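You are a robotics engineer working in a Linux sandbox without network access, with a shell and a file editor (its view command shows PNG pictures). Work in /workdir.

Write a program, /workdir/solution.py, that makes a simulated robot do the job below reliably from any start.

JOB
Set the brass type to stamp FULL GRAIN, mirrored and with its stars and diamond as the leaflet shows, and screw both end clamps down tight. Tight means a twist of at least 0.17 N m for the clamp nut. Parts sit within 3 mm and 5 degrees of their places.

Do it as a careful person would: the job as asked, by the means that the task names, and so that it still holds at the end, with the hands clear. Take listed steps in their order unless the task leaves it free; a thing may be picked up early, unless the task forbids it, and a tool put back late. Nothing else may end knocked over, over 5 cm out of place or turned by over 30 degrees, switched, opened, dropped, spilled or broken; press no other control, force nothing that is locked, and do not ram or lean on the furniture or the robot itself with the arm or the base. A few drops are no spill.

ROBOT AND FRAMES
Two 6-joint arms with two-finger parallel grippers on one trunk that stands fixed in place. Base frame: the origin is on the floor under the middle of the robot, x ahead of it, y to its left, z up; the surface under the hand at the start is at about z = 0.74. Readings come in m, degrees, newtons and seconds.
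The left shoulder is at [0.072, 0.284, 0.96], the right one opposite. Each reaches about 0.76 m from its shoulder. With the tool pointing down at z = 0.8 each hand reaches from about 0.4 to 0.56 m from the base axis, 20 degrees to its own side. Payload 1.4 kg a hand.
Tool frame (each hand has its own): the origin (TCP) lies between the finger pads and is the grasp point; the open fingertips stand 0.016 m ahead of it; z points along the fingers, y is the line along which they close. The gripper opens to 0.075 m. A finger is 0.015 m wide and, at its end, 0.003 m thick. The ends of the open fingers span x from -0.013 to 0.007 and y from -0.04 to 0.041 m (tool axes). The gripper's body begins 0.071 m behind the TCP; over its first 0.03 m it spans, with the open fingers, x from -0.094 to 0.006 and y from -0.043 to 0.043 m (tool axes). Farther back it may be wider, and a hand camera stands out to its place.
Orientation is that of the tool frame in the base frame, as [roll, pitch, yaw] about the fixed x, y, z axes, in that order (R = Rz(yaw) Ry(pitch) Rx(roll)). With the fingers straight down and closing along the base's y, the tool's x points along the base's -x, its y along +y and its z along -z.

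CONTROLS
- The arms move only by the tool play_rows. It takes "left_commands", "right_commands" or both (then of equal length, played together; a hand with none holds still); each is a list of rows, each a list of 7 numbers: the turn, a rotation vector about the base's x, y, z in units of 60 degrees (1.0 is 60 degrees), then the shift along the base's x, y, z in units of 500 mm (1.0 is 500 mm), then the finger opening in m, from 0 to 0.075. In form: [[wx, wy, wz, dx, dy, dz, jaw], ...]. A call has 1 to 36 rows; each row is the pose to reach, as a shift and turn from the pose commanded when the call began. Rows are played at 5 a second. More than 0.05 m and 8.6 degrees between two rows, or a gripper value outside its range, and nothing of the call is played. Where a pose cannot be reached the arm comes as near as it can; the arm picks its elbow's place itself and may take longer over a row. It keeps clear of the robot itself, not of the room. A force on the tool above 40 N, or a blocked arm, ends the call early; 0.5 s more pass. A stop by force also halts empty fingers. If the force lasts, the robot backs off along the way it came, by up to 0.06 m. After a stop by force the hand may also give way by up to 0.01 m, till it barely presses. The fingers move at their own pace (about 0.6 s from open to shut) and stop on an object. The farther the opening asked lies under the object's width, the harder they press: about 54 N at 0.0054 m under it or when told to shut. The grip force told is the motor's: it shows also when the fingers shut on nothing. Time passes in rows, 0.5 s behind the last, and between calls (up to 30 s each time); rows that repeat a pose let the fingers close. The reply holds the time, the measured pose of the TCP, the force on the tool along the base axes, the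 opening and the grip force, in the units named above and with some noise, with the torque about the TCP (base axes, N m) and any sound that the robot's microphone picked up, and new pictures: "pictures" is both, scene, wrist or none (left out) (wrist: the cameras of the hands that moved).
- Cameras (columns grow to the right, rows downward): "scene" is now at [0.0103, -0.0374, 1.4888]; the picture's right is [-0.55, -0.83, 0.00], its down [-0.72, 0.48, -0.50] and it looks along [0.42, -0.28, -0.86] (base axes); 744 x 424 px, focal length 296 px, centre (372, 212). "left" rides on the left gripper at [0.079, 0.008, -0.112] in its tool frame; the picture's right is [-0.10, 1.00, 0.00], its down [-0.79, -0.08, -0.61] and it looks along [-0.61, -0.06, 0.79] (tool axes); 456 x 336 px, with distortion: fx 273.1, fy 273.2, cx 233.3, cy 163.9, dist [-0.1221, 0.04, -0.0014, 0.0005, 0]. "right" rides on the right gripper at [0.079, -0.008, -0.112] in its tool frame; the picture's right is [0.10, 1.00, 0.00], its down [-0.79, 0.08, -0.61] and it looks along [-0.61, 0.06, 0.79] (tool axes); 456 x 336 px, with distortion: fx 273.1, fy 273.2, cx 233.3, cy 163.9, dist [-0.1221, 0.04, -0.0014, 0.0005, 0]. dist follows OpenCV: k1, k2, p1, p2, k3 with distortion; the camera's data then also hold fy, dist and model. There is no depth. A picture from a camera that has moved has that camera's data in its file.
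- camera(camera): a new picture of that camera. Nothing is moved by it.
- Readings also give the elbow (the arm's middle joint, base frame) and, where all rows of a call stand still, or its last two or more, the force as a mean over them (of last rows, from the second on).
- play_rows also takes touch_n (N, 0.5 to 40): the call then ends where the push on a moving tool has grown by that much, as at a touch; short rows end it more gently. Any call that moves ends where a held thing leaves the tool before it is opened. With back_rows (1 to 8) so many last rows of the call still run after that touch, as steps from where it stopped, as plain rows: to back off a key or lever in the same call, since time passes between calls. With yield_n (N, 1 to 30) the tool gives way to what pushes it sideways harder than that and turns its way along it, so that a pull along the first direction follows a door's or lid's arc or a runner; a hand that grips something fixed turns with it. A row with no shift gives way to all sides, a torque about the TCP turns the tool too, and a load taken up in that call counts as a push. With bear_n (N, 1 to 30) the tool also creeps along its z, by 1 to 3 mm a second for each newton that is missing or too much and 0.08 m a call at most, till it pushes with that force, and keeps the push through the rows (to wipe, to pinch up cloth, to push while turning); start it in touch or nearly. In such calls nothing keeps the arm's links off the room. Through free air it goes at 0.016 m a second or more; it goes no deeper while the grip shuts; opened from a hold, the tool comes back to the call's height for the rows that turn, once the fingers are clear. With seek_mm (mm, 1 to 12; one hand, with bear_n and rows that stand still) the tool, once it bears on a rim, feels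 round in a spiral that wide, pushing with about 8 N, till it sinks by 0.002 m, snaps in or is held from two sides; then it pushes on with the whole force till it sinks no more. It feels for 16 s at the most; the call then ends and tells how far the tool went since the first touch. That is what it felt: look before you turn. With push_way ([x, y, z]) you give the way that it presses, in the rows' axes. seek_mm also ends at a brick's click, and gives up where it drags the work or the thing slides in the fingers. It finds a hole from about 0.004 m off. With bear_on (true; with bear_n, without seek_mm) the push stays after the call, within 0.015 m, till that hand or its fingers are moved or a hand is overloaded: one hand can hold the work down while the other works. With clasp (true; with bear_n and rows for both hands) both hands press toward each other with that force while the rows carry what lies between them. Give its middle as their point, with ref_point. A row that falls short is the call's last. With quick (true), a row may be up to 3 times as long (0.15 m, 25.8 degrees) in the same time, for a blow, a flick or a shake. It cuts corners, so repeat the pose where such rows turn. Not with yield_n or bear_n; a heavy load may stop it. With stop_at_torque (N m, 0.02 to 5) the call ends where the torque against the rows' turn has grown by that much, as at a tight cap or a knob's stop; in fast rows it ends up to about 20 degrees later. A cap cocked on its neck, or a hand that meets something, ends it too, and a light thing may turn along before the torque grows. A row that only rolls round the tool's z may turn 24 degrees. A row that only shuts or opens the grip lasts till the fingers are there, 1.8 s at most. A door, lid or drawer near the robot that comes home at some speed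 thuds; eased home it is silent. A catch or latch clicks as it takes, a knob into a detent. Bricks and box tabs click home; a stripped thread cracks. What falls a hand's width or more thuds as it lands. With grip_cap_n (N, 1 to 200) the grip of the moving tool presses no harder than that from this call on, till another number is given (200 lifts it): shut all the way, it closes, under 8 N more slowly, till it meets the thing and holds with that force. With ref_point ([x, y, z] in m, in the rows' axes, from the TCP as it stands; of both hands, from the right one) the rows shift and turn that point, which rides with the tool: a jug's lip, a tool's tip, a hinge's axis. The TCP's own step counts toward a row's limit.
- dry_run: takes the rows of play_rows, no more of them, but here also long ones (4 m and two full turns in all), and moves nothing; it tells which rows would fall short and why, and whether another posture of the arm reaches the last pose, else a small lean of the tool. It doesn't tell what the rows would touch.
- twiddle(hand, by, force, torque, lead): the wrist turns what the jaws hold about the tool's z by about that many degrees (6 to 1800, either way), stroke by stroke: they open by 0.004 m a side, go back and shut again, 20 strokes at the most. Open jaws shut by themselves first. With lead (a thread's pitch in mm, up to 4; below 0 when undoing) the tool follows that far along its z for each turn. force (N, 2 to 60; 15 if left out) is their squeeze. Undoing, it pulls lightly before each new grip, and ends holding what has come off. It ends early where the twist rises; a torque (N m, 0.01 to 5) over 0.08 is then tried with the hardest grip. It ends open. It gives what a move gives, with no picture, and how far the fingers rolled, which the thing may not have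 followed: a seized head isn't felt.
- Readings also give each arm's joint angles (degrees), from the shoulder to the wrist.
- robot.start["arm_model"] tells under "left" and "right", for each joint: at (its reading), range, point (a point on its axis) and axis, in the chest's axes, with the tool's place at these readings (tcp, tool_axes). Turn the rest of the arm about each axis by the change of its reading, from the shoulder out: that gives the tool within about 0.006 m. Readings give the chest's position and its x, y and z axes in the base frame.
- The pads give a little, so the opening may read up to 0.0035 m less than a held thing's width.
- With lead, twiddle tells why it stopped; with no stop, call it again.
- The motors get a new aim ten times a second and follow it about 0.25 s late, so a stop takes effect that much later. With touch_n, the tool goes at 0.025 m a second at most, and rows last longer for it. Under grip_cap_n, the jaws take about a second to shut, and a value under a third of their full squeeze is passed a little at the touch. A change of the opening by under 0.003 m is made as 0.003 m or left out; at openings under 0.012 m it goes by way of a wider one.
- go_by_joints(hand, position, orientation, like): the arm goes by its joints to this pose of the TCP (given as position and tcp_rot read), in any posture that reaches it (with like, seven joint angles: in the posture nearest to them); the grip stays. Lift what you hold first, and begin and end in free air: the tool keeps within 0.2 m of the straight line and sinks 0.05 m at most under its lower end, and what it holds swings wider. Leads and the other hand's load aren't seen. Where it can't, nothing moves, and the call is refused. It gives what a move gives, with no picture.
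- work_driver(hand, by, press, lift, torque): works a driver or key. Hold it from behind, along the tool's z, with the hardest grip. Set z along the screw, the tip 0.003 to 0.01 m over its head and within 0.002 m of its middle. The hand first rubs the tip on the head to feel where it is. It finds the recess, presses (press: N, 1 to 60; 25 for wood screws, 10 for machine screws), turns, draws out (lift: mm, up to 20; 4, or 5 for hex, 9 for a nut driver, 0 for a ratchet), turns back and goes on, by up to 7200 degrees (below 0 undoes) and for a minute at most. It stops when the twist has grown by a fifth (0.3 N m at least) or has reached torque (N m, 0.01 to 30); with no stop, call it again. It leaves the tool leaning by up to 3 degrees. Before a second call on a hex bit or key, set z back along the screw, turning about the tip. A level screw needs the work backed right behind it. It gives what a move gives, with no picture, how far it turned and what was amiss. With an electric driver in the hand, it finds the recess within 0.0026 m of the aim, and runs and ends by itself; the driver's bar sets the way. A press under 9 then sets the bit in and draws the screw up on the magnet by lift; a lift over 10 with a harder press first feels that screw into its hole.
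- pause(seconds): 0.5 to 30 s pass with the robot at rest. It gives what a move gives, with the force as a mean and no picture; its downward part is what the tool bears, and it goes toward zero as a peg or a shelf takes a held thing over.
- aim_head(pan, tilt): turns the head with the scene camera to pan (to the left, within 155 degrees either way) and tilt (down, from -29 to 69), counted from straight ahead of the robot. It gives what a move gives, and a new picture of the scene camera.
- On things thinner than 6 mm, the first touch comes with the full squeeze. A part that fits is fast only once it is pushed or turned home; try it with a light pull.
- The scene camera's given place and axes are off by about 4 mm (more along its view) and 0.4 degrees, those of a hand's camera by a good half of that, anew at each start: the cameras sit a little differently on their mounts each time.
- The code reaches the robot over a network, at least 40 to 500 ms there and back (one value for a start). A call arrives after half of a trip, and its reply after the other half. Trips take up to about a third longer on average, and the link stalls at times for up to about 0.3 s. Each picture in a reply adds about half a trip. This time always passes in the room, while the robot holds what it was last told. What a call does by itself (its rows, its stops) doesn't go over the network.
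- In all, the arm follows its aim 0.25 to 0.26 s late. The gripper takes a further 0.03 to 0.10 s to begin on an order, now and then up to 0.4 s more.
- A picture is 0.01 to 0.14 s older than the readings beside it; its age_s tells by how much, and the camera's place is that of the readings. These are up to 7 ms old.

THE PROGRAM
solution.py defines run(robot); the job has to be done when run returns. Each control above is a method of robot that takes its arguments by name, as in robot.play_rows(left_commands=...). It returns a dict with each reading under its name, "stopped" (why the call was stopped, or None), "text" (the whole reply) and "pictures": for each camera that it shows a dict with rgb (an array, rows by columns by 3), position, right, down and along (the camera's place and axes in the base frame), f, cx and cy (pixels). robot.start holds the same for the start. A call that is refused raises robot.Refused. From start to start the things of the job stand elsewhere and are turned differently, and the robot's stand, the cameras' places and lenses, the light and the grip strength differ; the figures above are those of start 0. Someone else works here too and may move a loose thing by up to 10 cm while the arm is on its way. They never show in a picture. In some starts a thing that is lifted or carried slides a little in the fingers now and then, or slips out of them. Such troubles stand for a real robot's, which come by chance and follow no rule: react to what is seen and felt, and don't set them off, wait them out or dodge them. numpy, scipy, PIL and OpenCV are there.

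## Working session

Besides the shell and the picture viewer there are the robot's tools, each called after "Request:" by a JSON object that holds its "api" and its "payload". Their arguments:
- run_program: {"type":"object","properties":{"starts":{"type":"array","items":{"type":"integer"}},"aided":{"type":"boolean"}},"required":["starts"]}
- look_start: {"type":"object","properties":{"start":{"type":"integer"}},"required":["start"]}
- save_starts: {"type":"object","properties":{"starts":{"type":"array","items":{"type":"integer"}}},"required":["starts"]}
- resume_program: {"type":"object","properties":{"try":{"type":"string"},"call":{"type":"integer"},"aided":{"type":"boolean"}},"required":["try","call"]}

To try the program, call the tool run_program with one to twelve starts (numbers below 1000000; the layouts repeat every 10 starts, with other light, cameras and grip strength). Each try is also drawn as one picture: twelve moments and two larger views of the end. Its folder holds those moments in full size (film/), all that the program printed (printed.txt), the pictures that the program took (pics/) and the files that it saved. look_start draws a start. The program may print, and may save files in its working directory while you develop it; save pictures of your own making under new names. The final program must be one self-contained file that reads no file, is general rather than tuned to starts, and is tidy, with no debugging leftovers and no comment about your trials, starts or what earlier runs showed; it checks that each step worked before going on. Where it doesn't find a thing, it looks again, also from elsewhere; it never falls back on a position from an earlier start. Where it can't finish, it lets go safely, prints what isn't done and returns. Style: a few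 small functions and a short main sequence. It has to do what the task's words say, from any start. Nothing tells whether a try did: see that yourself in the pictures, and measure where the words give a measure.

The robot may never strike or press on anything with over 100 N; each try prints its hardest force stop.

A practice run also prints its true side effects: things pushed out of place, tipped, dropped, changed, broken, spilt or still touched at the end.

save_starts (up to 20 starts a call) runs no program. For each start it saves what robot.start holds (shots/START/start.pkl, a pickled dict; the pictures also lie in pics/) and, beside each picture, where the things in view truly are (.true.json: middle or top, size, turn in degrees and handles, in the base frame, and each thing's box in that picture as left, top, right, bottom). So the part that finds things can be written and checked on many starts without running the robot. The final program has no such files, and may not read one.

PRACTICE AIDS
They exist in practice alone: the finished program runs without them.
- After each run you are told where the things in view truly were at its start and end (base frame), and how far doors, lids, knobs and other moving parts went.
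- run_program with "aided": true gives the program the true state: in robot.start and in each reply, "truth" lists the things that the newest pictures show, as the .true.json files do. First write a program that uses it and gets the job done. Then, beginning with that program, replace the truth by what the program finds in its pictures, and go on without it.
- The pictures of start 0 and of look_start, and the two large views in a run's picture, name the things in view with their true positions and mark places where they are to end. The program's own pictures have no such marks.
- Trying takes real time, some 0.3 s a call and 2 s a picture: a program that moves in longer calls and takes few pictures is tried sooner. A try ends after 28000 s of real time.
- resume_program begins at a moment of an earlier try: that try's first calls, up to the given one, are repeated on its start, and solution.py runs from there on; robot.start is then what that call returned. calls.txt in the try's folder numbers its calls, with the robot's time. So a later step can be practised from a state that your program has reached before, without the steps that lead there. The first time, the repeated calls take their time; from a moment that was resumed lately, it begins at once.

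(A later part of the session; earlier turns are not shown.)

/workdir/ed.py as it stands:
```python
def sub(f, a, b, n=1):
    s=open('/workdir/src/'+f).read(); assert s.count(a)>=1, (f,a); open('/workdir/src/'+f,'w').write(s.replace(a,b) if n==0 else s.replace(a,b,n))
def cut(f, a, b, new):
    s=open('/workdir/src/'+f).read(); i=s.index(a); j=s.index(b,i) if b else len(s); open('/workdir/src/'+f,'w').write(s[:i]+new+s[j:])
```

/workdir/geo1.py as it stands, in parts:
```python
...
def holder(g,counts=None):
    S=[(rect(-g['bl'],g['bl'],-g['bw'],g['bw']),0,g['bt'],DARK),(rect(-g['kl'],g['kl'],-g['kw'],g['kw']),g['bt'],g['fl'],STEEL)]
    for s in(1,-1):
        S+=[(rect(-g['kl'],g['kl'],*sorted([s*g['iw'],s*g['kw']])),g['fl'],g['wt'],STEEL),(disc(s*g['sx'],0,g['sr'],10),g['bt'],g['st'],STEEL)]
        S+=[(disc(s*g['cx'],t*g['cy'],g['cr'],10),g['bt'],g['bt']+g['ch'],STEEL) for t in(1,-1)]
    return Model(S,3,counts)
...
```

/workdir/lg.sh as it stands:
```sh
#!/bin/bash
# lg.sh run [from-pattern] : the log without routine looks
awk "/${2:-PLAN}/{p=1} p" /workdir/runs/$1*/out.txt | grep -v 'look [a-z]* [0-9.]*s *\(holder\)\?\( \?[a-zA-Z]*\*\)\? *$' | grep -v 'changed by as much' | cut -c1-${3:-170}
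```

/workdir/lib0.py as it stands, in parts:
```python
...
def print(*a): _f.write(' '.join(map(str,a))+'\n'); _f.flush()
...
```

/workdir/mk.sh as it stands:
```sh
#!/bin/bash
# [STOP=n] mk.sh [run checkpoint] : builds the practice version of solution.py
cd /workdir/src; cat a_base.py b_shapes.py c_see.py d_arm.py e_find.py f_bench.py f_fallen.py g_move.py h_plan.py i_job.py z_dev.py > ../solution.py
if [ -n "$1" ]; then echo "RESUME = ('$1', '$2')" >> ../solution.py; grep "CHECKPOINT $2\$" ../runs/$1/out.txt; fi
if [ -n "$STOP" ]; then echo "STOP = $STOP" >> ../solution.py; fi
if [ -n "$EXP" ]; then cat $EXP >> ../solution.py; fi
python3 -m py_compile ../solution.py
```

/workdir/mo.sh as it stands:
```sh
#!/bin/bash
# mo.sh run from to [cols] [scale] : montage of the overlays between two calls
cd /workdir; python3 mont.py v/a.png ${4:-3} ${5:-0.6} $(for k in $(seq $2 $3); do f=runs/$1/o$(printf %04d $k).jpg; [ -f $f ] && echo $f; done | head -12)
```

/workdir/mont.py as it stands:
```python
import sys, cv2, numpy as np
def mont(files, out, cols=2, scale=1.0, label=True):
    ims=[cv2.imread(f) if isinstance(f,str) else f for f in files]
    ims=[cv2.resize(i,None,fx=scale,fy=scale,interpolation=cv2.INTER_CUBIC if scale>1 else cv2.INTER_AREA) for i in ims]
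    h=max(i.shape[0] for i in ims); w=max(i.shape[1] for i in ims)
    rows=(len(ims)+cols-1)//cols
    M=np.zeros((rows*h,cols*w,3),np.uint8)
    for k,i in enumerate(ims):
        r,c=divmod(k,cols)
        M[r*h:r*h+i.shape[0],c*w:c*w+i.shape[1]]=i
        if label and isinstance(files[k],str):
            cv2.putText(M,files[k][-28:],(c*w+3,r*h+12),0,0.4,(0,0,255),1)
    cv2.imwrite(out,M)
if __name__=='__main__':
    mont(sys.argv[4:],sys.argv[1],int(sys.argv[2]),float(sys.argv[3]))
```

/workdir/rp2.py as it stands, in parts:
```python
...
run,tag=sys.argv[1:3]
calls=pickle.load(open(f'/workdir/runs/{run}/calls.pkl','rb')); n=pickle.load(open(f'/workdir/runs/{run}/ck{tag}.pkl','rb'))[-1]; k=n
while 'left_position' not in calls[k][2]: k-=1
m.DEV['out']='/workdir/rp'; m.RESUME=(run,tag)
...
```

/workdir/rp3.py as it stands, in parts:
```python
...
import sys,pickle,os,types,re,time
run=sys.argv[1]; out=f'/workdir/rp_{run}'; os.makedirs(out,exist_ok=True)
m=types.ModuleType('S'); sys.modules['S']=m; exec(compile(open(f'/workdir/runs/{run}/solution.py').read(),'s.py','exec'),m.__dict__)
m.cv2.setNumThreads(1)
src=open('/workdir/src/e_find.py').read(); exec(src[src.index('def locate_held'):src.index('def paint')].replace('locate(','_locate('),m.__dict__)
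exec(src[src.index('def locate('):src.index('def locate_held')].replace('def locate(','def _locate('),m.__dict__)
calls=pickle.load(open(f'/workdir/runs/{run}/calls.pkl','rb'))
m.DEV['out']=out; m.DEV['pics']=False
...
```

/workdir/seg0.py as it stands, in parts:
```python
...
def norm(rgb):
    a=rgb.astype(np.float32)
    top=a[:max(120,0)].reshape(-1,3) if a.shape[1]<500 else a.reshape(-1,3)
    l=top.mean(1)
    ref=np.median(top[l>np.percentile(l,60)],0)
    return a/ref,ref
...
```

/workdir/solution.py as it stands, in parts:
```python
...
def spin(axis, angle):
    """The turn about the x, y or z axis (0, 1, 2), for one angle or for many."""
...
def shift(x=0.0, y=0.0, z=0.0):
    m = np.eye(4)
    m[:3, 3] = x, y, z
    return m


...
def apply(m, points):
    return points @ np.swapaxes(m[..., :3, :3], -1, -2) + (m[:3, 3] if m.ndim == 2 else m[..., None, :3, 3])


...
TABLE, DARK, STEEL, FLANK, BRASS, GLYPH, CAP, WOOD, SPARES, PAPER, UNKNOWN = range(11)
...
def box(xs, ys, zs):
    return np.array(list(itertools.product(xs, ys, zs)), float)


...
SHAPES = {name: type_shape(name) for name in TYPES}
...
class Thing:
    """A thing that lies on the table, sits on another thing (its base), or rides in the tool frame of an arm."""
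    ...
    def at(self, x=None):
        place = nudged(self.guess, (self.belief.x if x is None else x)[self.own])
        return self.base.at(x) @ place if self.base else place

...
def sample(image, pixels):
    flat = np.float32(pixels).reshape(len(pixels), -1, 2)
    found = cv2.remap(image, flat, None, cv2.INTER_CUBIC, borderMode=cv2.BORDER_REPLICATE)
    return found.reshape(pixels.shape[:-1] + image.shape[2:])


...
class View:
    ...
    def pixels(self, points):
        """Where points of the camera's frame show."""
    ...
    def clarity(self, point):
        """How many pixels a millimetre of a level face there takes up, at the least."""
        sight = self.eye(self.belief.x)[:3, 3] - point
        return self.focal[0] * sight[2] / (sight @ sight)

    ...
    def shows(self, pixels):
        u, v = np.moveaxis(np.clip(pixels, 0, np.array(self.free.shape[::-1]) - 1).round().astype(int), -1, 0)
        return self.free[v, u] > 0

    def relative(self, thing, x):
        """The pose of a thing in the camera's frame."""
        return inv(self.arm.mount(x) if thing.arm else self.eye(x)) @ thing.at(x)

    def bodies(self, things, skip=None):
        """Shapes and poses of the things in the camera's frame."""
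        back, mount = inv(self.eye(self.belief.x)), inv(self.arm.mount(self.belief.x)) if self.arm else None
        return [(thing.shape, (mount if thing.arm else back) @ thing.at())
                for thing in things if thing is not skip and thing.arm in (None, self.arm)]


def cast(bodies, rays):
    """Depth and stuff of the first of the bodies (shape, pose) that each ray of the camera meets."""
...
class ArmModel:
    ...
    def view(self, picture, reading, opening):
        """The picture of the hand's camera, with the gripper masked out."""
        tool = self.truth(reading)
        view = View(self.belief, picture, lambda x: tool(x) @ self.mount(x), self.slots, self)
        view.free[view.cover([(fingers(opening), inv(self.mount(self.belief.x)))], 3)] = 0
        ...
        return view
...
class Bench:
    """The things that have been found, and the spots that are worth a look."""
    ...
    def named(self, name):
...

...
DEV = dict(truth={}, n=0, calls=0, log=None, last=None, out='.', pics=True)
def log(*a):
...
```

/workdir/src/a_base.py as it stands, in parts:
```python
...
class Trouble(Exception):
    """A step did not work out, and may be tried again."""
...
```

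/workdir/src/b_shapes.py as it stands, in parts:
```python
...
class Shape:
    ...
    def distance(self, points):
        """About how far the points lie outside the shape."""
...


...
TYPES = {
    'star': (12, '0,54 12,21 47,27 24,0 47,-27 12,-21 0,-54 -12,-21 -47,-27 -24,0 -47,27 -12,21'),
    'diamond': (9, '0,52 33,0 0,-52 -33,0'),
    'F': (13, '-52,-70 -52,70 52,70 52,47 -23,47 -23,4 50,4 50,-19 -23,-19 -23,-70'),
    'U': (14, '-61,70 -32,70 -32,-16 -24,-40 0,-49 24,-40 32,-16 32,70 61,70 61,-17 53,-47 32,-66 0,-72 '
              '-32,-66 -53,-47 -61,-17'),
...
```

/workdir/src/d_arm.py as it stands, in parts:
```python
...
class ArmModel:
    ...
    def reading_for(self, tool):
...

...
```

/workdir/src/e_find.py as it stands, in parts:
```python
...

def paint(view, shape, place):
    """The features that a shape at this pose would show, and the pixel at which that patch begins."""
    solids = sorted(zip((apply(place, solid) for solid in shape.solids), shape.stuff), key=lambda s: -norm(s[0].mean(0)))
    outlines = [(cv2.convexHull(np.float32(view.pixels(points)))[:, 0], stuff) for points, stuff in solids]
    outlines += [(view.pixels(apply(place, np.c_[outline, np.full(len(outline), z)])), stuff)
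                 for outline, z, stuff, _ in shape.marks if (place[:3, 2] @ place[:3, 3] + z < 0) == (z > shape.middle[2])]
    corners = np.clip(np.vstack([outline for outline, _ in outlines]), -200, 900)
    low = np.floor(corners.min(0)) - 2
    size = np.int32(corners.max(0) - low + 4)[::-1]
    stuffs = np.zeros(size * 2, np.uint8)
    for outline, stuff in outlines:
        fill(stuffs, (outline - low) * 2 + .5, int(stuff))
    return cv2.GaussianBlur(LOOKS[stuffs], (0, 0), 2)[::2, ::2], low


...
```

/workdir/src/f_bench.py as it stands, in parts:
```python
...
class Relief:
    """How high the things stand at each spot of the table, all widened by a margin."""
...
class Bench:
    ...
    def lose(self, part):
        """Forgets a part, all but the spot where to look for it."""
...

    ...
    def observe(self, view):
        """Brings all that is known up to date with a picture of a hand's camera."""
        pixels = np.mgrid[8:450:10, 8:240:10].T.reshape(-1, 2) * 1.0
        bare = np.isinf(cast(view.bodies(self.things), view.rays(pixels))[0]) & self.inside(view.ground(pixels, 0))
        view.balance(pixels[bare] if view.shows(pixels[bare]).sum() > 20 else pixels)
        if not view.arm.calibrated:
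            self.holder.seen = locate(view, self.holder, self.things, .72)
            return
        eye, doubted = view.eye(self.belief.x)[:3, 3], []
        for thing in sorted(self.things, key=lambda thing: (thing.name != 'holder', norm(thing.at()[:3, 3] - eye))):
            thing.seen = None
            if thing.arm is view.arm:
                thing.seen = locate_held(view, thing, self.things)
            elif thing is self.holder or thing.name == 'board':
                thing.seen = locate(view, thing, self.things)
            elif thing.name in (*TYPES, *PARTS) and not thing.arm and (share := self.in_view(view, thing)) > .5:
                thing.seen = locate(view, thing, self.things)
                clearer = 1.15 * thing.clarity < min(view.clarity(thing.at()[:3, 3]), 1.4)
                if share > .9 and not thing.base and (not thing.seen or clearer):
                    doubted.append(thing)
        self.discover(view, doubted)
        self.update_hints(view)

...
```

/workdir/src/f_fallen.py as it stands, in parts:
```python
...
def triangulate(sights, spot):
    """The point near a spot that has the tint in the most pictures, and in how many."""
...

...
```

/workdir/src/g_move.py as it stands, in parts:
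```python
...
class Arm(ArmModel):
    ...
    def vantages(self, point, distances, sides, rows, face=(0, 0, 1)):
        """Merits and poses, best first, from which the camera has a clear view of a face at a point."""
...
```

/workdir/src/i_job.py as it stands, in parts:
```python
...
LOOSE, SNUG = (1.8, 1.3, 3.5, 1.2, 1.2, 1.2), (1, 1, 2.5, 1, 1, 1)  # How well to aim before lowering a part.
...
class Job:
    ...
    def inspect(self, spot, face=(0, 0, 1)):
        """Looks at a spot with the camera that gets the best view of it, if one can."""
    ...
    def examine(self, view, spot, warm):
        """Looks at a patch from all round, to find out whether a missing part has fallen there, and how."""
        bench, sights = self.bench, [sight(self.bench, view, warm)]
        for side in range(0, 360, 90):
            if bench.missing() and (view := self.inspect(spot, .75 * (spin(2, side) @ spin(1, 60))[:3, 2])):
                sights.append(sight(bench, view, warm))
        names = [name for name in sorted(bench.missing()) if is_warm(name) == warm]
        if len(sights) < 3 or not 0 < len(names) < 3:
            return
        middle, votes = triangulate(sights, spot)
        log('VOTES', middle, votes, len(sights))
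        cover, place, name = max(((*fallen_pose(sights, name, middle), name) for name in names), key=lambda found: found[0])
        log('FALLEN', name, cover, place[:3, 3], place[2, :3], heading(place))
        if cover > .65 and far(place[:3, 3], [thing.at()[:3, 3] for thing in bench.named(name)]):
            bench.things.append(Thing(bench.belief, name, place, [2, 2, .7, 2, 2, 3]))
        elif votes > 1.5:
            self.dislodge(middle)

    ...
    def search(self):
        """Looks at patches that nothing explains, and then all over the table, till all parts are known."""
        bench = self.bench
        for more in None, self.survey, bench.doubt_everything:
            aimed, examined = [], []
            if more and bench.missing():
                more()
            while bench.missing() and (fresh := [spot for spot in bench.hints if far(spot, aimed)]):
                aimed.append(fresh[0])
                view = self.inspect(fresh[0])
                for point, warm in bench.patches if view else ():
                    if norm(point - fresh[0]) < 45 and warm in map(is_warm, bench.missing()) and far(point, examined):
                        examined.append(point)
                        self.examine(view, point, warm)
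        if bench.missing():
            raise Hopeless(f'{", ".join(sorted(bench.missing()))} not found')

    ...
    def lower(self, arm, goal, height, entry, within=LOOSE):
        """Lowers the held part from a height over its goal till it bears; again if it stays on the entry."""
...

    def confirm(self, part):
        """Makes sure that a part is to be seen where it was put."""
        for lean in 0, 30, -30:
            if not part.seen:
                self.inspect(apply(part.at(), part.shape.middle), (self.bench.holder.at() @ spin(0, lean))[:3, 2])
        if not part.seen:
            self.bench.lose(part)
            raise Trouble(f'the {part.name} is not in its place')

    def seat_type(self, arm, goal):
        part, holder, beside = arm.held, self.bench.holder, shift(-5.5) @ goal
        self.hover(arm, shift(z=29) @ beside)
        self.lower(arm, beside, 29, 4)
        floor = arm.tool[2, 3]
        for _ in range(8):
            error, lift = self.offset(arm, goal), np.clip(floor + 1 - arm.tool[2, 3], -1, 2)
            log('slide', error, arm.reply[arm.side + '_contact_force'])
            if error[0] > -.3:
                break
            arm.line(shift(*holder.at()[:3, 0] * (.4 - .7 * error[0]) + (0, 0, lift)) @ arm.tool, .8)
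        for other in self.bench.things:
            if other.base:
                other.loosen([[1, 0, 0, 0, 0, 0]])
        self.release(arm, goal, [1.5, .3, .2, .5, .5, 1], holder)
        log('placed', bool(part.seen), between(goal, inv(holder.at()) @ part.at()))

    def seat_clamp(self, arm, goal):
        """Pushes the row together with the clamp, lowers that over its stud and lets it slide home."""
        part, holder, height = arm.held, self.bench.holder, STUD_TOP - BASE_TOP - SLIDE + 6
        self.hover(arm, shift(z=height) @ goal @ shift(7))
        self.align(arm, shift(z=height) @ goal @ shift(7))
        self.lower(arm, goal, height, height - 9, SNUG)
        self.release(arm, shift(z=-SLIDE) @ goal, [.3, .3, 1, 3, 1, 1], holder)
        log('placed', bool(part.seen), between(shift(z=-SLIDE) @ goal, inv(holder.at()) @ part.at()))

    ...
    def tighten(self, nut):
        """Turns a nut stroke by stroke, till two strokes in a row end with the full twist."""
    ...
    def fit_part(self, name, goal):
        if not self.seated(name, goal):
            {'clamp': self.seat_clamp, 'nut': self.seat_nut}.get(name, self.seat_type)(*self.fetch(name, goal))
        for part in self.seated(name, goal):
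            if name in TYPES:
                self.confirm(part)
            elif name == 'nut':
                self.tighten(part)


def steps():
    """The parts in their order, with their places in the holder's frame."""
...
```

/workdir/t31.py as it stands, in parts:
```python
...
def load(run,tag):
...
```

```bash
cd /workdir; ./lg.sh 059_start3156 'CHECKPOINT 12' 140 | grep -v 'holding\|\] look\|stroke' | head -48; grep 'TROUBLE\|TIGHT\|CHECKPOINT' runs/059_start3156/out.txt | tail -14 | cut -c1-100; ./mo.sh 059_start3156 596 660 4 0.42
```

```text
[550] CHECKPOINT 12
[550] PLAN clamp right merit 0.85 width 4 tilt 32 32 [-23.    -5.62  31.77] [   0.   -125.     -0.43    0.09    0.01 -134.86]
[563] grip error [ 0.01 -0.65  0.18 -0.03  0.05  0.1 ] opening 5.2 4 -3
[565] in hand True [  21.83   22.54   25.5  -107.51 -110.02   30.29]
[571] set down [-0.19  0.56 -1.92 -0.02  0.03  0.51]
[574] PLAN clamp right merit 0.38 width 22 tilt 16 16 [-13.5  -0.   38.6] final
[583] grip error [-0.48  0.18  1.33 -0.08 -0.04  0.05] opening 21.3 22 0
[585] in hand True [ 22.84   0.28  35.44 178.13   0.17 -25.46]
[591] align [-0.58  1.69  0.51 -0.07  0.19  0.25]
[593] align [ 0.58  0.03 -0.05 -0.06  0.08  0.1 ]
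[594] align [ 7.62  0.01 -0.1  -0.07  0.09  0.09]
[596] align [ 1.43  0.01 -0.37 -0.21 -0.23 -0.2 ]
[598] align [0.55 0.55 0.36 0.04 0.02 0.02]
[599] down [ 0.77 -0.32  7.94  0.11  0.02  0.09] [0.6, 0.0, 3.6]
[602] align [ 0.62 -0.01 -3.57 -0.15 -0.17  0.11]
[604] align [ 0.64 -0.92 -0.69 -0.19 -0.13 -0.09]
[605] down [-0.14 -1.02  7.33 -0.29 -0.14 -0.07] [0.6, -0.1, 4.3]
[608] placed False [-0.  0.  0. -0. -0. -0.]
[608] CHECKPOINT 13
[608] PLAN clamp left merit 0.33 width 22 tilt 4 4 [-17.68   0.    38.67] final
[617] grip error [-0.66 -0.95  1.    0.11  0.06  0.02] opening 20.8 22 0
[619] in hand True [-21.61   0.    38.11  -0.32 176.21   0.14]
[625] align [-0.04  0.93  0.36 -0.18 -0.19  0.43]
[626] align [-7.11  0.92  0.24 -0.18 -0.15  0.45]
[628] align [-2.51  0.87 -0.19 -0.01 -0.03 -0.03]
[630] align [-0.75  0.53 -0.62 -0.11  0.02  0.05]
[631] down [ 0.35  0.27 -5.22 -0.11 -0.42 -0.11] [-2.3, 1.6, 4.4]
[634] placed False [-0.  0.  0.  0. -0. -0.]
[634] CHECKPOINT 14
[634] PLAN nut right merit 1.00 width 24 tilt 0 0 [-0. -0. 26.] final
[644] grip error [-0.1   0.29  1.07 -0.   -0.17 -0.29] opening 23.400000000000002 24 0
[646] in hand True [   0.83    0.13   26.84 -155.83   89.75   -0.61]
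[652] align [-1.    0.27  2.67 -0.01  0.22 -0.54]
[654] align [ 0.57 -0.44  0.47 -0.1   0.05 -0.09]
[655] down [ 1.43 -1.13 14.82 -0.14 -0.1  -0.11] [-4.6, -0.7, 2.9]
[658] align [ 2.15 -1.58  0.47  0.14  0.04 -0.09]
[660] align [ 1.68 -1.33 -0.36  0.16  0.07 -0.14]
[662] align [-0.57  1.35  1.95  0.38  0.32 -0.03]
[664] align [ 1.22  0.58  0.88  0.28 -0.12 -0.03]
[666] align [ 1.11 -0.54  0.04  0.02 -0.12  0.12]
[668] align [-1.46  1.53  1.16  0.28  0.22 -0.01]
[670] align [-0.52 -0.45  1.06  0.03  0.3  -0.07]
[671] down [-0.8  -0.12 16.88 -0.01  0.15 -0.07] [0.1, 0.0, 3.1]
[674] align [-0.26 -1.8   1.38  0.04  0.28 -0.07]
[676] align [-1.01 -0.61  1.11  0.12  0.29 -0.01]
[678] align [ 0.45  0.1   0.67  0.08 -0.08  0.02]
[679] down [ 0.84  0.89 15.9   0.12 -0.17  0.01] [-4.0, -2.1, 3.3]
[682] align [ 1.75  0.58  1.74  0.32 -0.08 -0.01]
[828] TROUBLE the nut does not go down into its place
[828] CHECKPOINT t828
[901] TROUBLE the nut does not go down into its place
[901] CHECKPOINT t901
[954] TROUBLE the nut does not go down into its place
[954] CHECKPOINT t954
[1027] TROUBLE the nut does not go down into its place
[1027] CHECKPOINT t1027
[1110] TROUBLE the nut does not go down into its place
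[1110] CHECKPOINT t1110
[1253] TIGHT 0.42 18.0
[1256] CHECKPOINT 15
[1388] TIGHT 0.59 18.0
[1391] CHECKPOINT t1391
```

View /workdir/v/a.png

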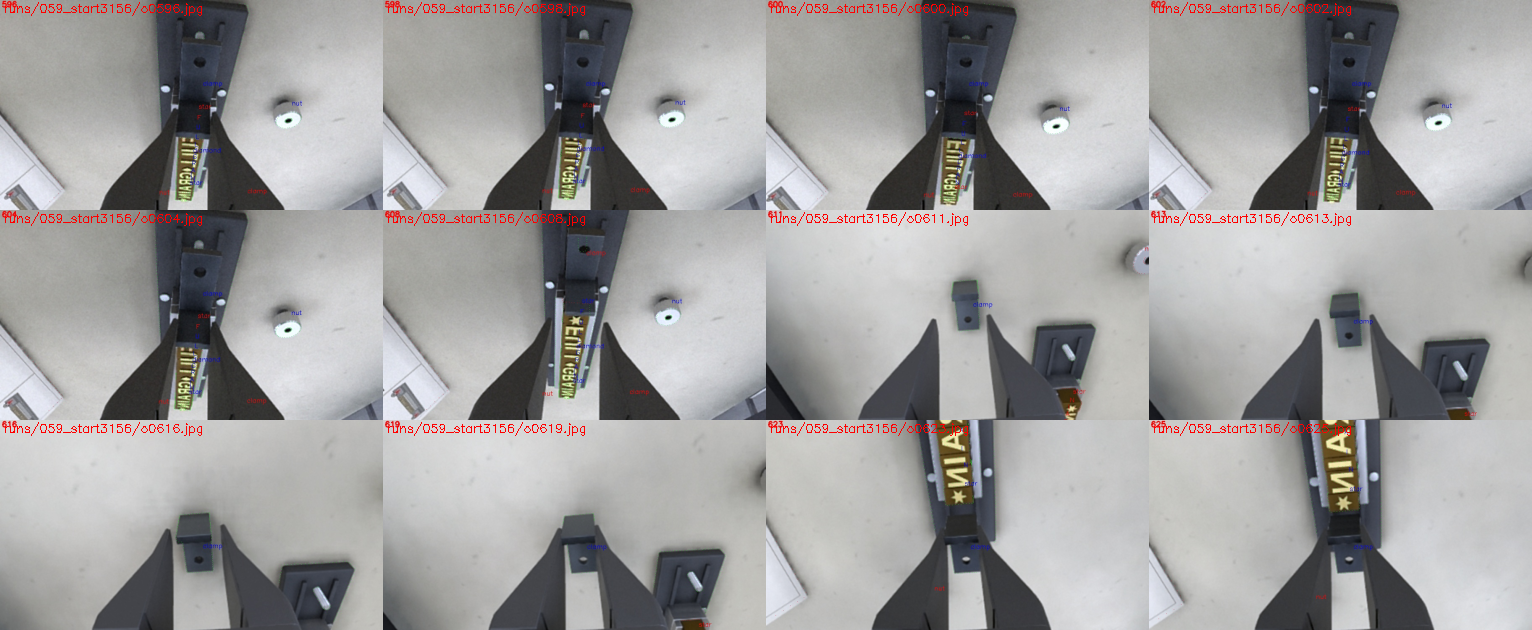

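```bash
cd /workdir; python3 - <<'E'
import glob,re,cv2,numpy as np
from mont import mont
zs=[];ims=[];seen=[];nz=[];tz=[]
for f in sorted(glob.glob('runs/0[45]*/out.txt')):
    cur=None
    for l in open(f):
        m=re.search(r'PLAN (\w+)',l)
        if m: cur=m.group(1)
        m=re.search(r'\] down \[([^\]]*)\]',l)
        if m: v=list(map(float,m.group(1).split())); {'clamp':zs,'nut':nz}.get(cur,tz).append(round(v[2]))
        m=re.search(r'\[(\d+)\] placed (\w+)',l)
        if m and cur=='clamp':
            seen.append(m.group(2))
            if m.group(2)=='False' and '059' in f: ims.append(cv2.imread(f.replace('out.txt','o%04d.jpg'%int(m.group(1))))[:400,260:660])
from collections import Counter
for z in zs,nz,tz: print(sorted(Counter(z).items()))
print(Counter(seen)); mont(ims[:8],'v/a.png',4)
E
```

```text
[(-14, 4), (-13, 12), (-12, 7), (-11, 4), (-10, 5), (-9, 4), (-8, 3), (-7, 1), (-6, 1), (-5, 6), (-4, 4), (-1, 1), (0, 1), (2, 1), (6, 1), (7, 1), (8, 5)]
[(-1, 8), (0, 11), (1, 15), (2, 7), (3, 4), (4, 4), (5, 1), (7, 1), (8, 3), (9, 6), (10, 8), (11, 5), (12, 4), (13, 4), (14, 1), (15, 4), (16, 12), (17, 13), (18, 1)]
[(-3, 7), (-2, 74), (-1, 212), (0, 69), (1, 4), (3, 1), (22, 1), (23, 1), (24, 1), (32, 1)]
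Counter({'None': 29, 'True': 14, 'False': 13})
```

View /workdir/v/a.png

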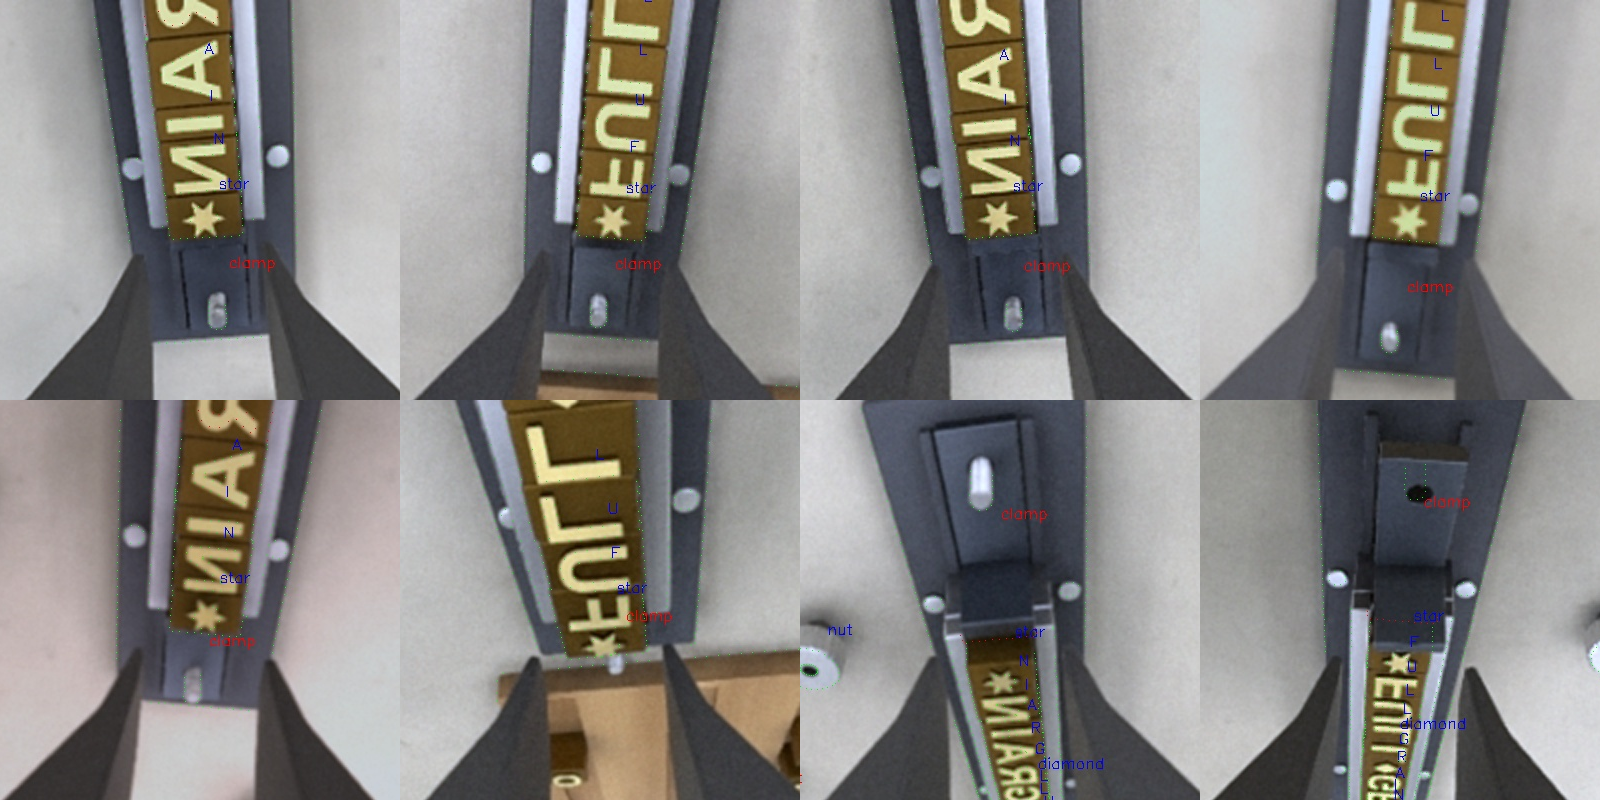

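```bash
cd /workdir; python3 - <<'E'
from ed import *
sub('i_job.py', "self.lower(arm, goal, height, height - 9, SNUG)", "self.lower(arm, goal, height, 1, SNUG)")
sub('e_find.py', '''def paint(''', '''def clamp_is_home(view, clamp, things):
    """Whether a clamp on the dark holder hides just as much of the brass as it should; None if the picture doesn't tell."""
    rays = apply(view.relative(clamp, clamp.belief.x), box([-23], range(-7, 8, 2), (25, 27, 29, 31, 40, 42, 44, 46)))
    rays = rays[view.shows(view.pixels(rays)) & (cast(view.bodies(things, clamp), rays)[1] == BRASS)]
    brass = cast(view.bodies(things), rays)[1] == BRASS
    if min(brass.sum(), (~brass).sum()) > 6:
        agree = (sample(view.features, view.pixels(rays))[:, 0] < -.5) == brass
        log('HOME', brass.sum(), (~brass).sum(), agree[brass].mean().round(2), agree[~brass].mean().round(2), round(view.clarity(clamp.at()[:3, 3]), 1))
        return min(agree[brass].mean(), agree[~brass].mean()) > .6


def paint(''')
E
cat > rp4.py <<'E'
# rp4.py run tag : replays a run with its own program from a checkpoint, and tries clamp_is_home on the side
import sys,pickle,os,types,re,time
run,tag=sys.argv[1:3]; out=f'/workdir/rp_{run}'; os.makedirs(out,exist_ok=True)
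m=types.ModuleType('S'); sys.modules['S']=m; exec(compile(open(f'/workdir/runs/{run}/solution.py').read(),'s.py','exec'),m.__dict__)
m.cv2.setNumThreads(1)
src=open('/workdir/src/e_find.py').read(); exec(src[src.index('def clamp_is_home'):src.index('def paint')].replace("'HOME',","'HOME',TAG,"),m.__dict__)
calls=pickle.load(open(f'/workdir/runs/{run}/calls.pkl','rb')); n=pickle.load(open(f'/workdir/runs/{run}/ck{tag}.pkl','rb'))[-1]; k=n
while 'left_position' not in calls[k][2]: k-=1
m.DEV['out']=out; m.DEV['pics']=False; m.RESUME=(run,tag)
_o=m.Bench.observe
def observe(B,v):
    _o(B,v)
    if not v.arm.calibrated or sum(bool(t.base) for t in B.things)<12: return
    for end in 0,180:
        G=m.spin(2,end)@m.shift(105,0,12); c=[t for t in B.named('clamp') if t.base and m.norm((t.guess-G)[:3,3])<3]
        m.TAG=f"{end}{'there' if c else 'absent'}"
        if c: m.clamp_is_home(v,c[0],B.things)
        else:
            t=m.Thing.__new__(m.Thing); vars(t).update(belief=B.belief,name='clamp',shape=m.SHAPES['clamp'],arm=None,at=lambda x=None:B.holder.at()@G)
            m.clamp_is_home(v,t,B.things+[t])
m.Bench.observe=observe
m.run(None,[calls[k]]+calls[n+1:int(sys.argv[3])])
E
export OMP_NUM_THREADS=1; (timeout 280 python3 rp4.py 059_start3156 12 900 & timeout 280 python3 rp4.py 059_start3134 12 900; wait;  timeout 280 python3 rp4.py 059_start3145 12 900 & timeout 280 python3 rp4.py 059_start3167 12 900; wait) 2>&1; for r in 3156 3134 3145 3167; do echo "== $r"; grep HOME rp_059_start$r/out.txt | sed 's/HOME //' | head -36 | tr '\n' ' '; echo; done
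```

```text
end of replay
== 3156
[608] 0there 32 24 0.0 1.0 1.2 [611] 180absent 18 20 1.0 0.0 0.8 [650] 0there 15 10 0.0 1.0 1.3 [652] 0there 13 10 0.0 1.0 1.3 [654] 0there 10 9 0.0 1.0 1.3 [656] 0there 9 9 0.0 1.0 1.3 [658] 0there 11 9 0.0 1.0 1.3 [660] 0there 11 8 0.0 1.0 1.3 [662] 0there 14 11 0.0 1.0 1.3 [664] 0there 14 11 0.0 1.0 1.3 [666] 0there 11 10 0.0 1.0 1.3 [668] 0there 14 11 0.0 1.0 1.3 [670] 0there 12 10 0.0 1.0 1.3 [672] 0there 11 9 0.0 1.0 1.3 [674] 0there 9 8 0.0 1.0 1.3 [676] 0there 12 10 0.0 1.0 1.3 [678] 0there 13 11 0.0 1.0 1.3 [680] 0there 13 10 0.0 1.0 1.3 [682] 0there 14 11 0.0 1.0 1.3 [684] 0there 16 12 0.0 1.0 1.3 [686] 0there 12 10 0.0 1.0 1.3 [688] 0there 11 10 0.0 1.0 1.3 [692] 0there 24 7 0.0 1.0 1.2 [716] 0there 15 10 0.0 1.0 1.2 [718] 0there 11 10 0.0 1.0 1.3 [720] 0there 9 8 0.0 1.0 1.3 [722] 0there 16 11 0.0 1.0 1.3 [724] 0there 9 8 0.0 1.0 1.3 [726] 0there 14 10 0.0 1.0 1.3 [728] 0there 11 9 0.0 1.0 1.3 [730] 0there 17 12 0.0 1.0 1.3 [732] 0there 10 8 0.0 1.0 1.3 [734] 0there 12 10 0.0 1.0 1.3 [736] 0there 11 9 0.0 1.0 1.3 [738] 0there 17 12 0.0 1.0 1.3 [740] 0there 10 9 0.0 1.0 1.3 
== 3134
[512] 0there 11 15 1.0 1.0 1.6 [673] 0there 32 9 0.56 1.0 1.2 [677] 0there 12 9 1.0 1.0 1.0 [682] 180there 24 21 1.0 1.0 0.8 [685] 180there 24 16 1.0 1.0 0.8 [697] 180there 24 8 0.33 1.0 1.2 [703] 180there 24 21 1.0 1.0 0.8 [705] 180there 28 21 1.0 1.0 0.8 [710] 180there 25 21 1.0 1.0 0.8 [738] 180there 8 8 0.0 1.0 1.4 [747] 180there 8 8 0.0 1.0 1.4 [755] 180there 8 8 0.0 1.0 1.4 [765] 180there 8 8 0.25 1.0 1.4 [775] 180there 8 8 0.0 1.0 1.4 [783] 180there 8 8 0.38 1.0 1.4 [791] 180there 8 8 0.0 1.0 1.4 
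== 3145
[532] 180absent 32 32 1.0 0.0 0.7 [535] 180absent 31 32 1.0 0.0 0.7 [537] 180absent 31 32 1.0 0.0 0.6 [541] 180absent 31 32 1.0 0.0 0.7 [557] 180there 32 24 1.0 1.0 1.3 [575] 0there 16 15 0.81 1.0 1.3 [577] 0there 20 17 0.65 1.0 1.2 [579] 0there 24 21 0.83 1.0 1.3 [581] 0there 20 18 0.85 1.0 1.3 [585] 0there 32 16 0.53 1.0 1.2 
== 3167
[492] 0there 32 24 1.0 1.0 1.2 [538] 0there 32 14 0.44 1.0 1.2 [540] 0there 32 13 0.47 1.0 1.2 [544] 0there 32 8 0.41 1.0 1.2 [678] 0there 32 8 0.38 1.0 1.2 
```

```bash
cd /workdir; python3 - <<'E'
from ed import *
sub('e_find.py', "box([-23], range(-7, 8, 2), (25, 27, 29, 31, 40, 42, 44, 46))", "box([-27.5], range(-7, 8, 2), (24, 26, 28, 40, 41.5, 43))")
sub('f_bench.py', """            elif thing is self.holder or""", """            elif thing.name == 'clamp' and thing.base:
                thing.seen = clamp_is_home(view, thing, self.things)
            elif thing is self.holder or""")
cut('i_job.py', "    def confirm(self, part):", "    def seat_type", '''    def confirm(self, part):
        """Makes sure that a part is to be seen where it was put; a clamp is looked at from its outer end."""
        for lean in 0, 30, -30:
            if not part.seen:
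                side = part.at() @ spin(0, lean) @ spin(1, 55 * (part.name == 'clamp'))
                self.inspect(apply(part.at(), part.shape.solids[0].mean(0)), .9 * side[:3, 2])
        if not part.seen:
            self.bench.lose(part)
            raise Trouble(f'the {part.name} is not in its place')

''')
sub('i_job.py', """            if name in TYPES:
                self.confirm(part)
            elif name == 'nut':
                self.tighten(part)
""", """            if name == 'nut':
                self.tighten(part)
            else:
                self.confirm(part)
""")
E
./mk.sh; export OMP_NUM_THREADS=1; (timeout 280 python3 rp4.py 059_start3156 12 660 & timeout 280 python3 rp4.py 059_start3134 12 900; wait;  timeout 280 python3 rp4.py 059_start3145 12 900 & timeout 280 python3 rp4.py 059_start3167 12 900; wait) 2>&1; for r in 3156 3134 3145 3167; do echo "== $r"; grep HOME rp_059_start$r/out.txt | sed 's/HOME //' | head -20 | tr '\n' ' '; echo; done
cat > t51.py <<'E'
# are there views that can confirm the clamps?
from t31 import *
m.DEV['log']=open('/dev/null','w')
for run in '059_start3156 059_start3134 059_start3123 057_start2040 059_start3112'.split():
    job,calls=load(run,'14'); B=job.bench; m.DEV['log']=open('/dev/null','w'); pic=calls[0][2]['pictures']['left']
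    for part in B.named('clamp'):
        o=[]
        for lean in 0,30,-30:
            side = part.at() @ spin(0, lean) @ spin(1, 55); spot=apply(part.at(), part.shape.solids[0].mean(0))
            room = Relief([B.holder, *B.named('board')], 12).room(np.eye(4), spot[None]); spot = spot + (0, 0, max(0, 3 - room))
            opts=[(me,a,t) for a in job.able for me,t in a.vantages(spot,(170,210,260),(-.35,0,.35),(-.25,-.4),.9*side[:3,2])[:3]]
            me,a,t=max(opts,key=lambda o:o[0]); v=a.view(pic,a.reading_for(t),40)
            rays = apply(v.relative(part, B.belief.x), box([-27.5], range(-7, 8, 2), (24, 26, 28, 40, 41.5, 43)))
            rays = rays[v.shows(v.pixels(rays)) & (cast(v.bodies(B.things, part), rays)[1] == BRASS)]
            brass = cast(v.bodies(B.things), rays)[1] == BRASS
            o.append((a.side,int(brass.sum()),int((~brass).sum()),inv(v.relative(part,B.belief.x))[:3,3].round().tolist()))
        print(run,o)
E
python3 t51.py
```

```text
end of replay
== 3156
[608] 0there 24 24 0.0 1.0 1.2 [611] 180absent 8 16 1.0 0.0 0.8 [650] 0there 14 20 0.0 1.0 1.3 [652] 0there 13 20 0.0 1.0 1.3 [654] 0there 11 18 0.0 1.0 1.3 [656] 0there 9 16 0.44 1.0 1.3 [658] 0there 10 17 0.0 1.0 1.3 
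== 3134
[512] 0there 12 19 1.0 1.0 1.6 [522] 0there 40 8 0.72 1.0 1.4 [524] 0there 15 16 0.87 1.0 1.5 [527] 0there 40 8 0.8 1.0 1.4 [560] 0there 41 7 0.56 1.0 1.3 [562] 0there 41 7 0.49 1.0 1.3 [564] 0there 34 14 0.68 1.0 1.3 [566] 0there 34 14 0.68 1.0 1.4 [568] 0there 34 14 0.56 1.0 1.3 [570] 0there 41 7 0.49 1.0 1.3 [574] 0there 41 7 0.54 1.0 1.3 [576] 0there 12 16 1.0 1.0 1.2 [579] 0there 9 15 0.33 1.0 1.3 [673] 0there 24 24 1.0 1.0 1.2 [677] 0there 20 24 1.0 1.0 1.0 [680] 0there 24 24 1.0 1.0 1.0 [682] 180there 24 24 1.0 1.0 0.8 [685] 180there 24 24 1.0 1.0 0.8 [697] 180there 40 8 0.6 1.0 1.2 [703] 180there 24 24 1.0 1.0 0.8 
== 3145
[532] 180absent 24 24 1.0 0.0 0.7 [535] 180absent 24 24 1.0 0.0 0.7 [537] 180absent 24 24 1.0 0.0 0.6 [541] 180absent 24 24 1.0 0.0 0.7 [557] 180there 24 24 1.0 1.0 1.3 [575] 0there 12 14 1.0 1.0 1.3 [577] 0there 15 16 1.0 1.0 1.2 [579] 0there 18 18 1.0 1.0 1.3 [581] 0there 15 17 1.0 1.0 1.3 [585] 0there 24 24 1.0 1.0 1.2 [587] 0there 7 11 0.86 1.0 1.2 
== 3167
[492] 0there 24 24 1.0 1.0 1.2 [538] 0there 24 24 1.0 1.0 1.2 [540] 0there 24 24 0.96 1.0 1.2 [544] 0there 24 24 1.0 1.0 1.2 [656] 0there 24 21 0.67 1.0 1.3 [678] 0there 24 24 1.0 1.0 1.2 [692] 180there 24 24 1.0 1.0 1.3 [694] 180there 24 24 1.0 1.0 1.3 [696] 180there 24 24 1.0 1.0 1.3 [700] 180there 18 21 1.0 1.0 1.3 
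059_start3156 [('right', 24, 24, [118.0, -32.0, 115.0]), ('right', 24, 24, [118.0, -32.0, 115.0]), ('right', 24, 24, [118.0, -32.0, 115.0])]
059_start3156 [('left', 24, 24, [68.0, 44.0, 173.0]), ('left', 24, 24, [103.0, 26.0, 149.0]), ('left', 24, 24, [54.0, 66.0, 173.0])]
059_start3134 [('right', 24, 24, [45.0, -12.0, 187.0]), ('right', 24, 24, [76.0, 6.0, 169.0]), ('right', 24, 24, [71.0, 31.0, 169.0])]
059_start3134 [('right', 32, 16, [39.0, -5.0, 190.0]), ('right', 32, 16, [39.0, -5.0, 190.0]), ('right', 24, 24, [43.0, 74.0, 170.0])]
059_start3123 [('right', 24, 16, [127.0, -32.0, 121.0]), ('right', 24, 16, [127.0, -32.0, 121.0]), ('right', 24, 16, [127.0, -32.0, 121.0])]
059_start3123 [('left', 24, 16, [99.0, -3.0, 148.0]), ('left', 24, 16, [99.0, -3.0, 148.0]), ('left', 24, 16, [99.0, -3.0, 148.0])]
057_start2040 [('right', 21, 24, [74.0, 37.0, 173.0]), ('right', 24, 24, [67.0, -15.0, 181.0]), ('right', 21, 24, [67.0, 63.0, 169.0])]
057_start2040 [('right', 32, 16, [37.0, -5.0, 195.0]), ('right', 32, 16, [37.0, -5.0, 195.0]), ('right', 24, 24, [47.0, 76.0, 173.0])]
059_start3112 [('right', 24, 24, [102.0, -27.0, 147.0]), ('right', 24, 24, [102.0, -27.0, 147.0]), ('right', 24, 24, [102.0, -27.0, 147.0])]
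059_start3112 [('left', 24, 24, [67.0, 43.0, 168.0]), ('left', 24, 24, [100.0, 25.0, 145.0]), ('left', 24, 24, [53.0, 65.0, 168.0])]
```

```bash
cd /workdir; python3 - <<'E'
from ed import *
cut('e_find.py', 'def clamp_is_home', 'def paint', '''def clamp_is_home(view, clamp, things):
    """Whether a clamp on the dark holder hides the foot of the last type, but not its head; None if the picture doesn't tell."""
    points = box([-27.5], range(-7, 8, 2), (24, 26, 28, 40, 41.5, 43))
    rays, high = apply(view.relative(clamp, clamp.belief.x), points), points[:, 2] > 34
    bare, clamped = (cast(view.bodies(things, skip), rays)[1] == BRASS for skip in (clamp, None))
    telling = view.shows(view.pixels(rays)) & bare & (clamped == high)
    brass = sample(view.features, view.pixels(rays))[:, 0] < -.5
    head, foot = brass[telling & high], brass[telling & ~high]
    if min(len(head), len(foot)) > 6:
        log('HOME', len(head), len(foot), head.mean().round(2), foot.mean().round(2))
        return head.mean() > .6 and foot.mean() < .4


''')
sub('i_job.py', """                aimed.append(fresh[0])
                view = self.inspect(fresh[0])
                for point, warm in bench.patches if view else ():
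                    if norm(point - fresh[0]) < 45 and""", """                aimed.append(spot := fresh[0])
                view = self.inspect(spot)
                dark = bench.holder.shape.distance(apply(inv(bench.holder.at()), spot[None]))[0] < 12  # Steel doesn't show there.
                for point, warm in bench.patches + [(spot, False)] * int(dark) if view else ():
                    if norm(point - spot) < 45 and""")
sub('i_job.py', """        if len(sights) < 3 or not 0 < len(names) < 3:
            return
        middle, votes = triangulate(sights, spot)
        log('VOTES', middle, votes, len(sights))
""", """        middle, votes = triangulate(sights, spot)
        log('VOTES', middle, votes, len(sights))
        if len(sights) < 3 or votes < 1.5 or not 0 < len(names) < 3:
            return
""")
sub('i_job.py', "        elif votes > 1.5:\n", "        else:\n")
E
cat > src/x_pop.py <<'E'
def experiment(job):
    job.placed.pop()
    for t in job.bench.named('clamp'): t.seen = None
    return True
E
EXP=x_pop.py STOP=14 ./mk.sh 059_start3156 13
```

```text
[608] CHECKPOINT 13
```

Request:
{"api": "resume_program", "payload": {"try": "059_start3156", "call": 608, "aided": true}}

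```text
start 3156: the program ran to its end; ended at 2703 s after 701 calls; force stops 0; side effects: none; picture: runs/060_start3156/film.png
truly, at the start (base frame, m): star type middle [0.617, 0.022, 0.752], turned 5.0 degrees; letter f type middle [0.567, -0.01, 0.752], turned 24.0 degrees; letter u type middle [0.617, -0.244, 0.752], turned 112.0 degrees; letter l type middle [0.541, 0.094, 0.752], turned 119.0 degrees; letter l type middle [0.39, 0.083, 0.752], turned 138.0 degrees; diamond type middle [0.532, 0.18, 0.752], turned 112.0 degrees; letter g type middle [0.386, -0.068, 0.752], turned -100.0 degrees; letter r type middle [0.624, -0.142, 0.752], turned -31.0 degrees; letter a type middle [0.512, -0.093, 0.752], turned -153.0 degrees; letter i type middle [0.72, -0.214, 0.752], turned -80.0 degrees; letter n type middle [0.25, -0.224, 0.752], turned -4.0 degrees; star type middle [0.366, -0.349, 0.752], turned 36.0 degrees; end clamp middle [0.369, 0.193, 0.757], turned -89.0 degrees; end clamp middle [0.625, -0.044, 0.757], turned 97.0 degrees; clamp nut middle [0.379, -0.018, 0.751], turned 162.0 degrees; letter o type middle [0.438, -0.184, 0.761], turned -90.0 degrees
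truly, at the end (base frame, m): star type middle [0.471, 0.131, 0.758], turned -72.0 degrees; letter f type middle [0.47, -0.006, 0.786], turned -90.0 degrees; letter u type middle [0.47, 0.007, 0.786], turned -90.0 degrees; letter l type middle [0.47, 0.034, 0.786], turned -90.0 degrees; letter l type middle [0.47, 0.021, 0.786], turned -90.0 degrees; diamond type middle [0.47, 0.045, 0.786], turned 90.0 degrees; letter g type middle [0.47, 0.057, 0.786], turned -90.0 degrees; letter r type middle [0.47, 0.072, 0.786], turned -90.0 degrees; letter a type middle [0.47, 0.088, 0.786], turned -90.0 degrees; letter i type middle [0.47, 0.1, 0.786], turned -90.0 degrees; letter n type middle [0.473, 0.125, 0.772], turned -75.0 degrees; star type middle [0.47, -0.019, 0.786], turned 90.0 degrees; end clamp middle [0.345, 0.03, 0.757], turned 0.0 degrees; end clamp middle [0.47, -0.076, 0.769], turned -90.0 degrees; clamp nut middle [0.379, -0.018, 0.751], turned 162.0 degrees; clamp nut middle [0.522, 0.237, 0.751], turned 141.0 degrees
Not set in the holder: clamp, nut, nut; the clamp does not go down into its place.
```

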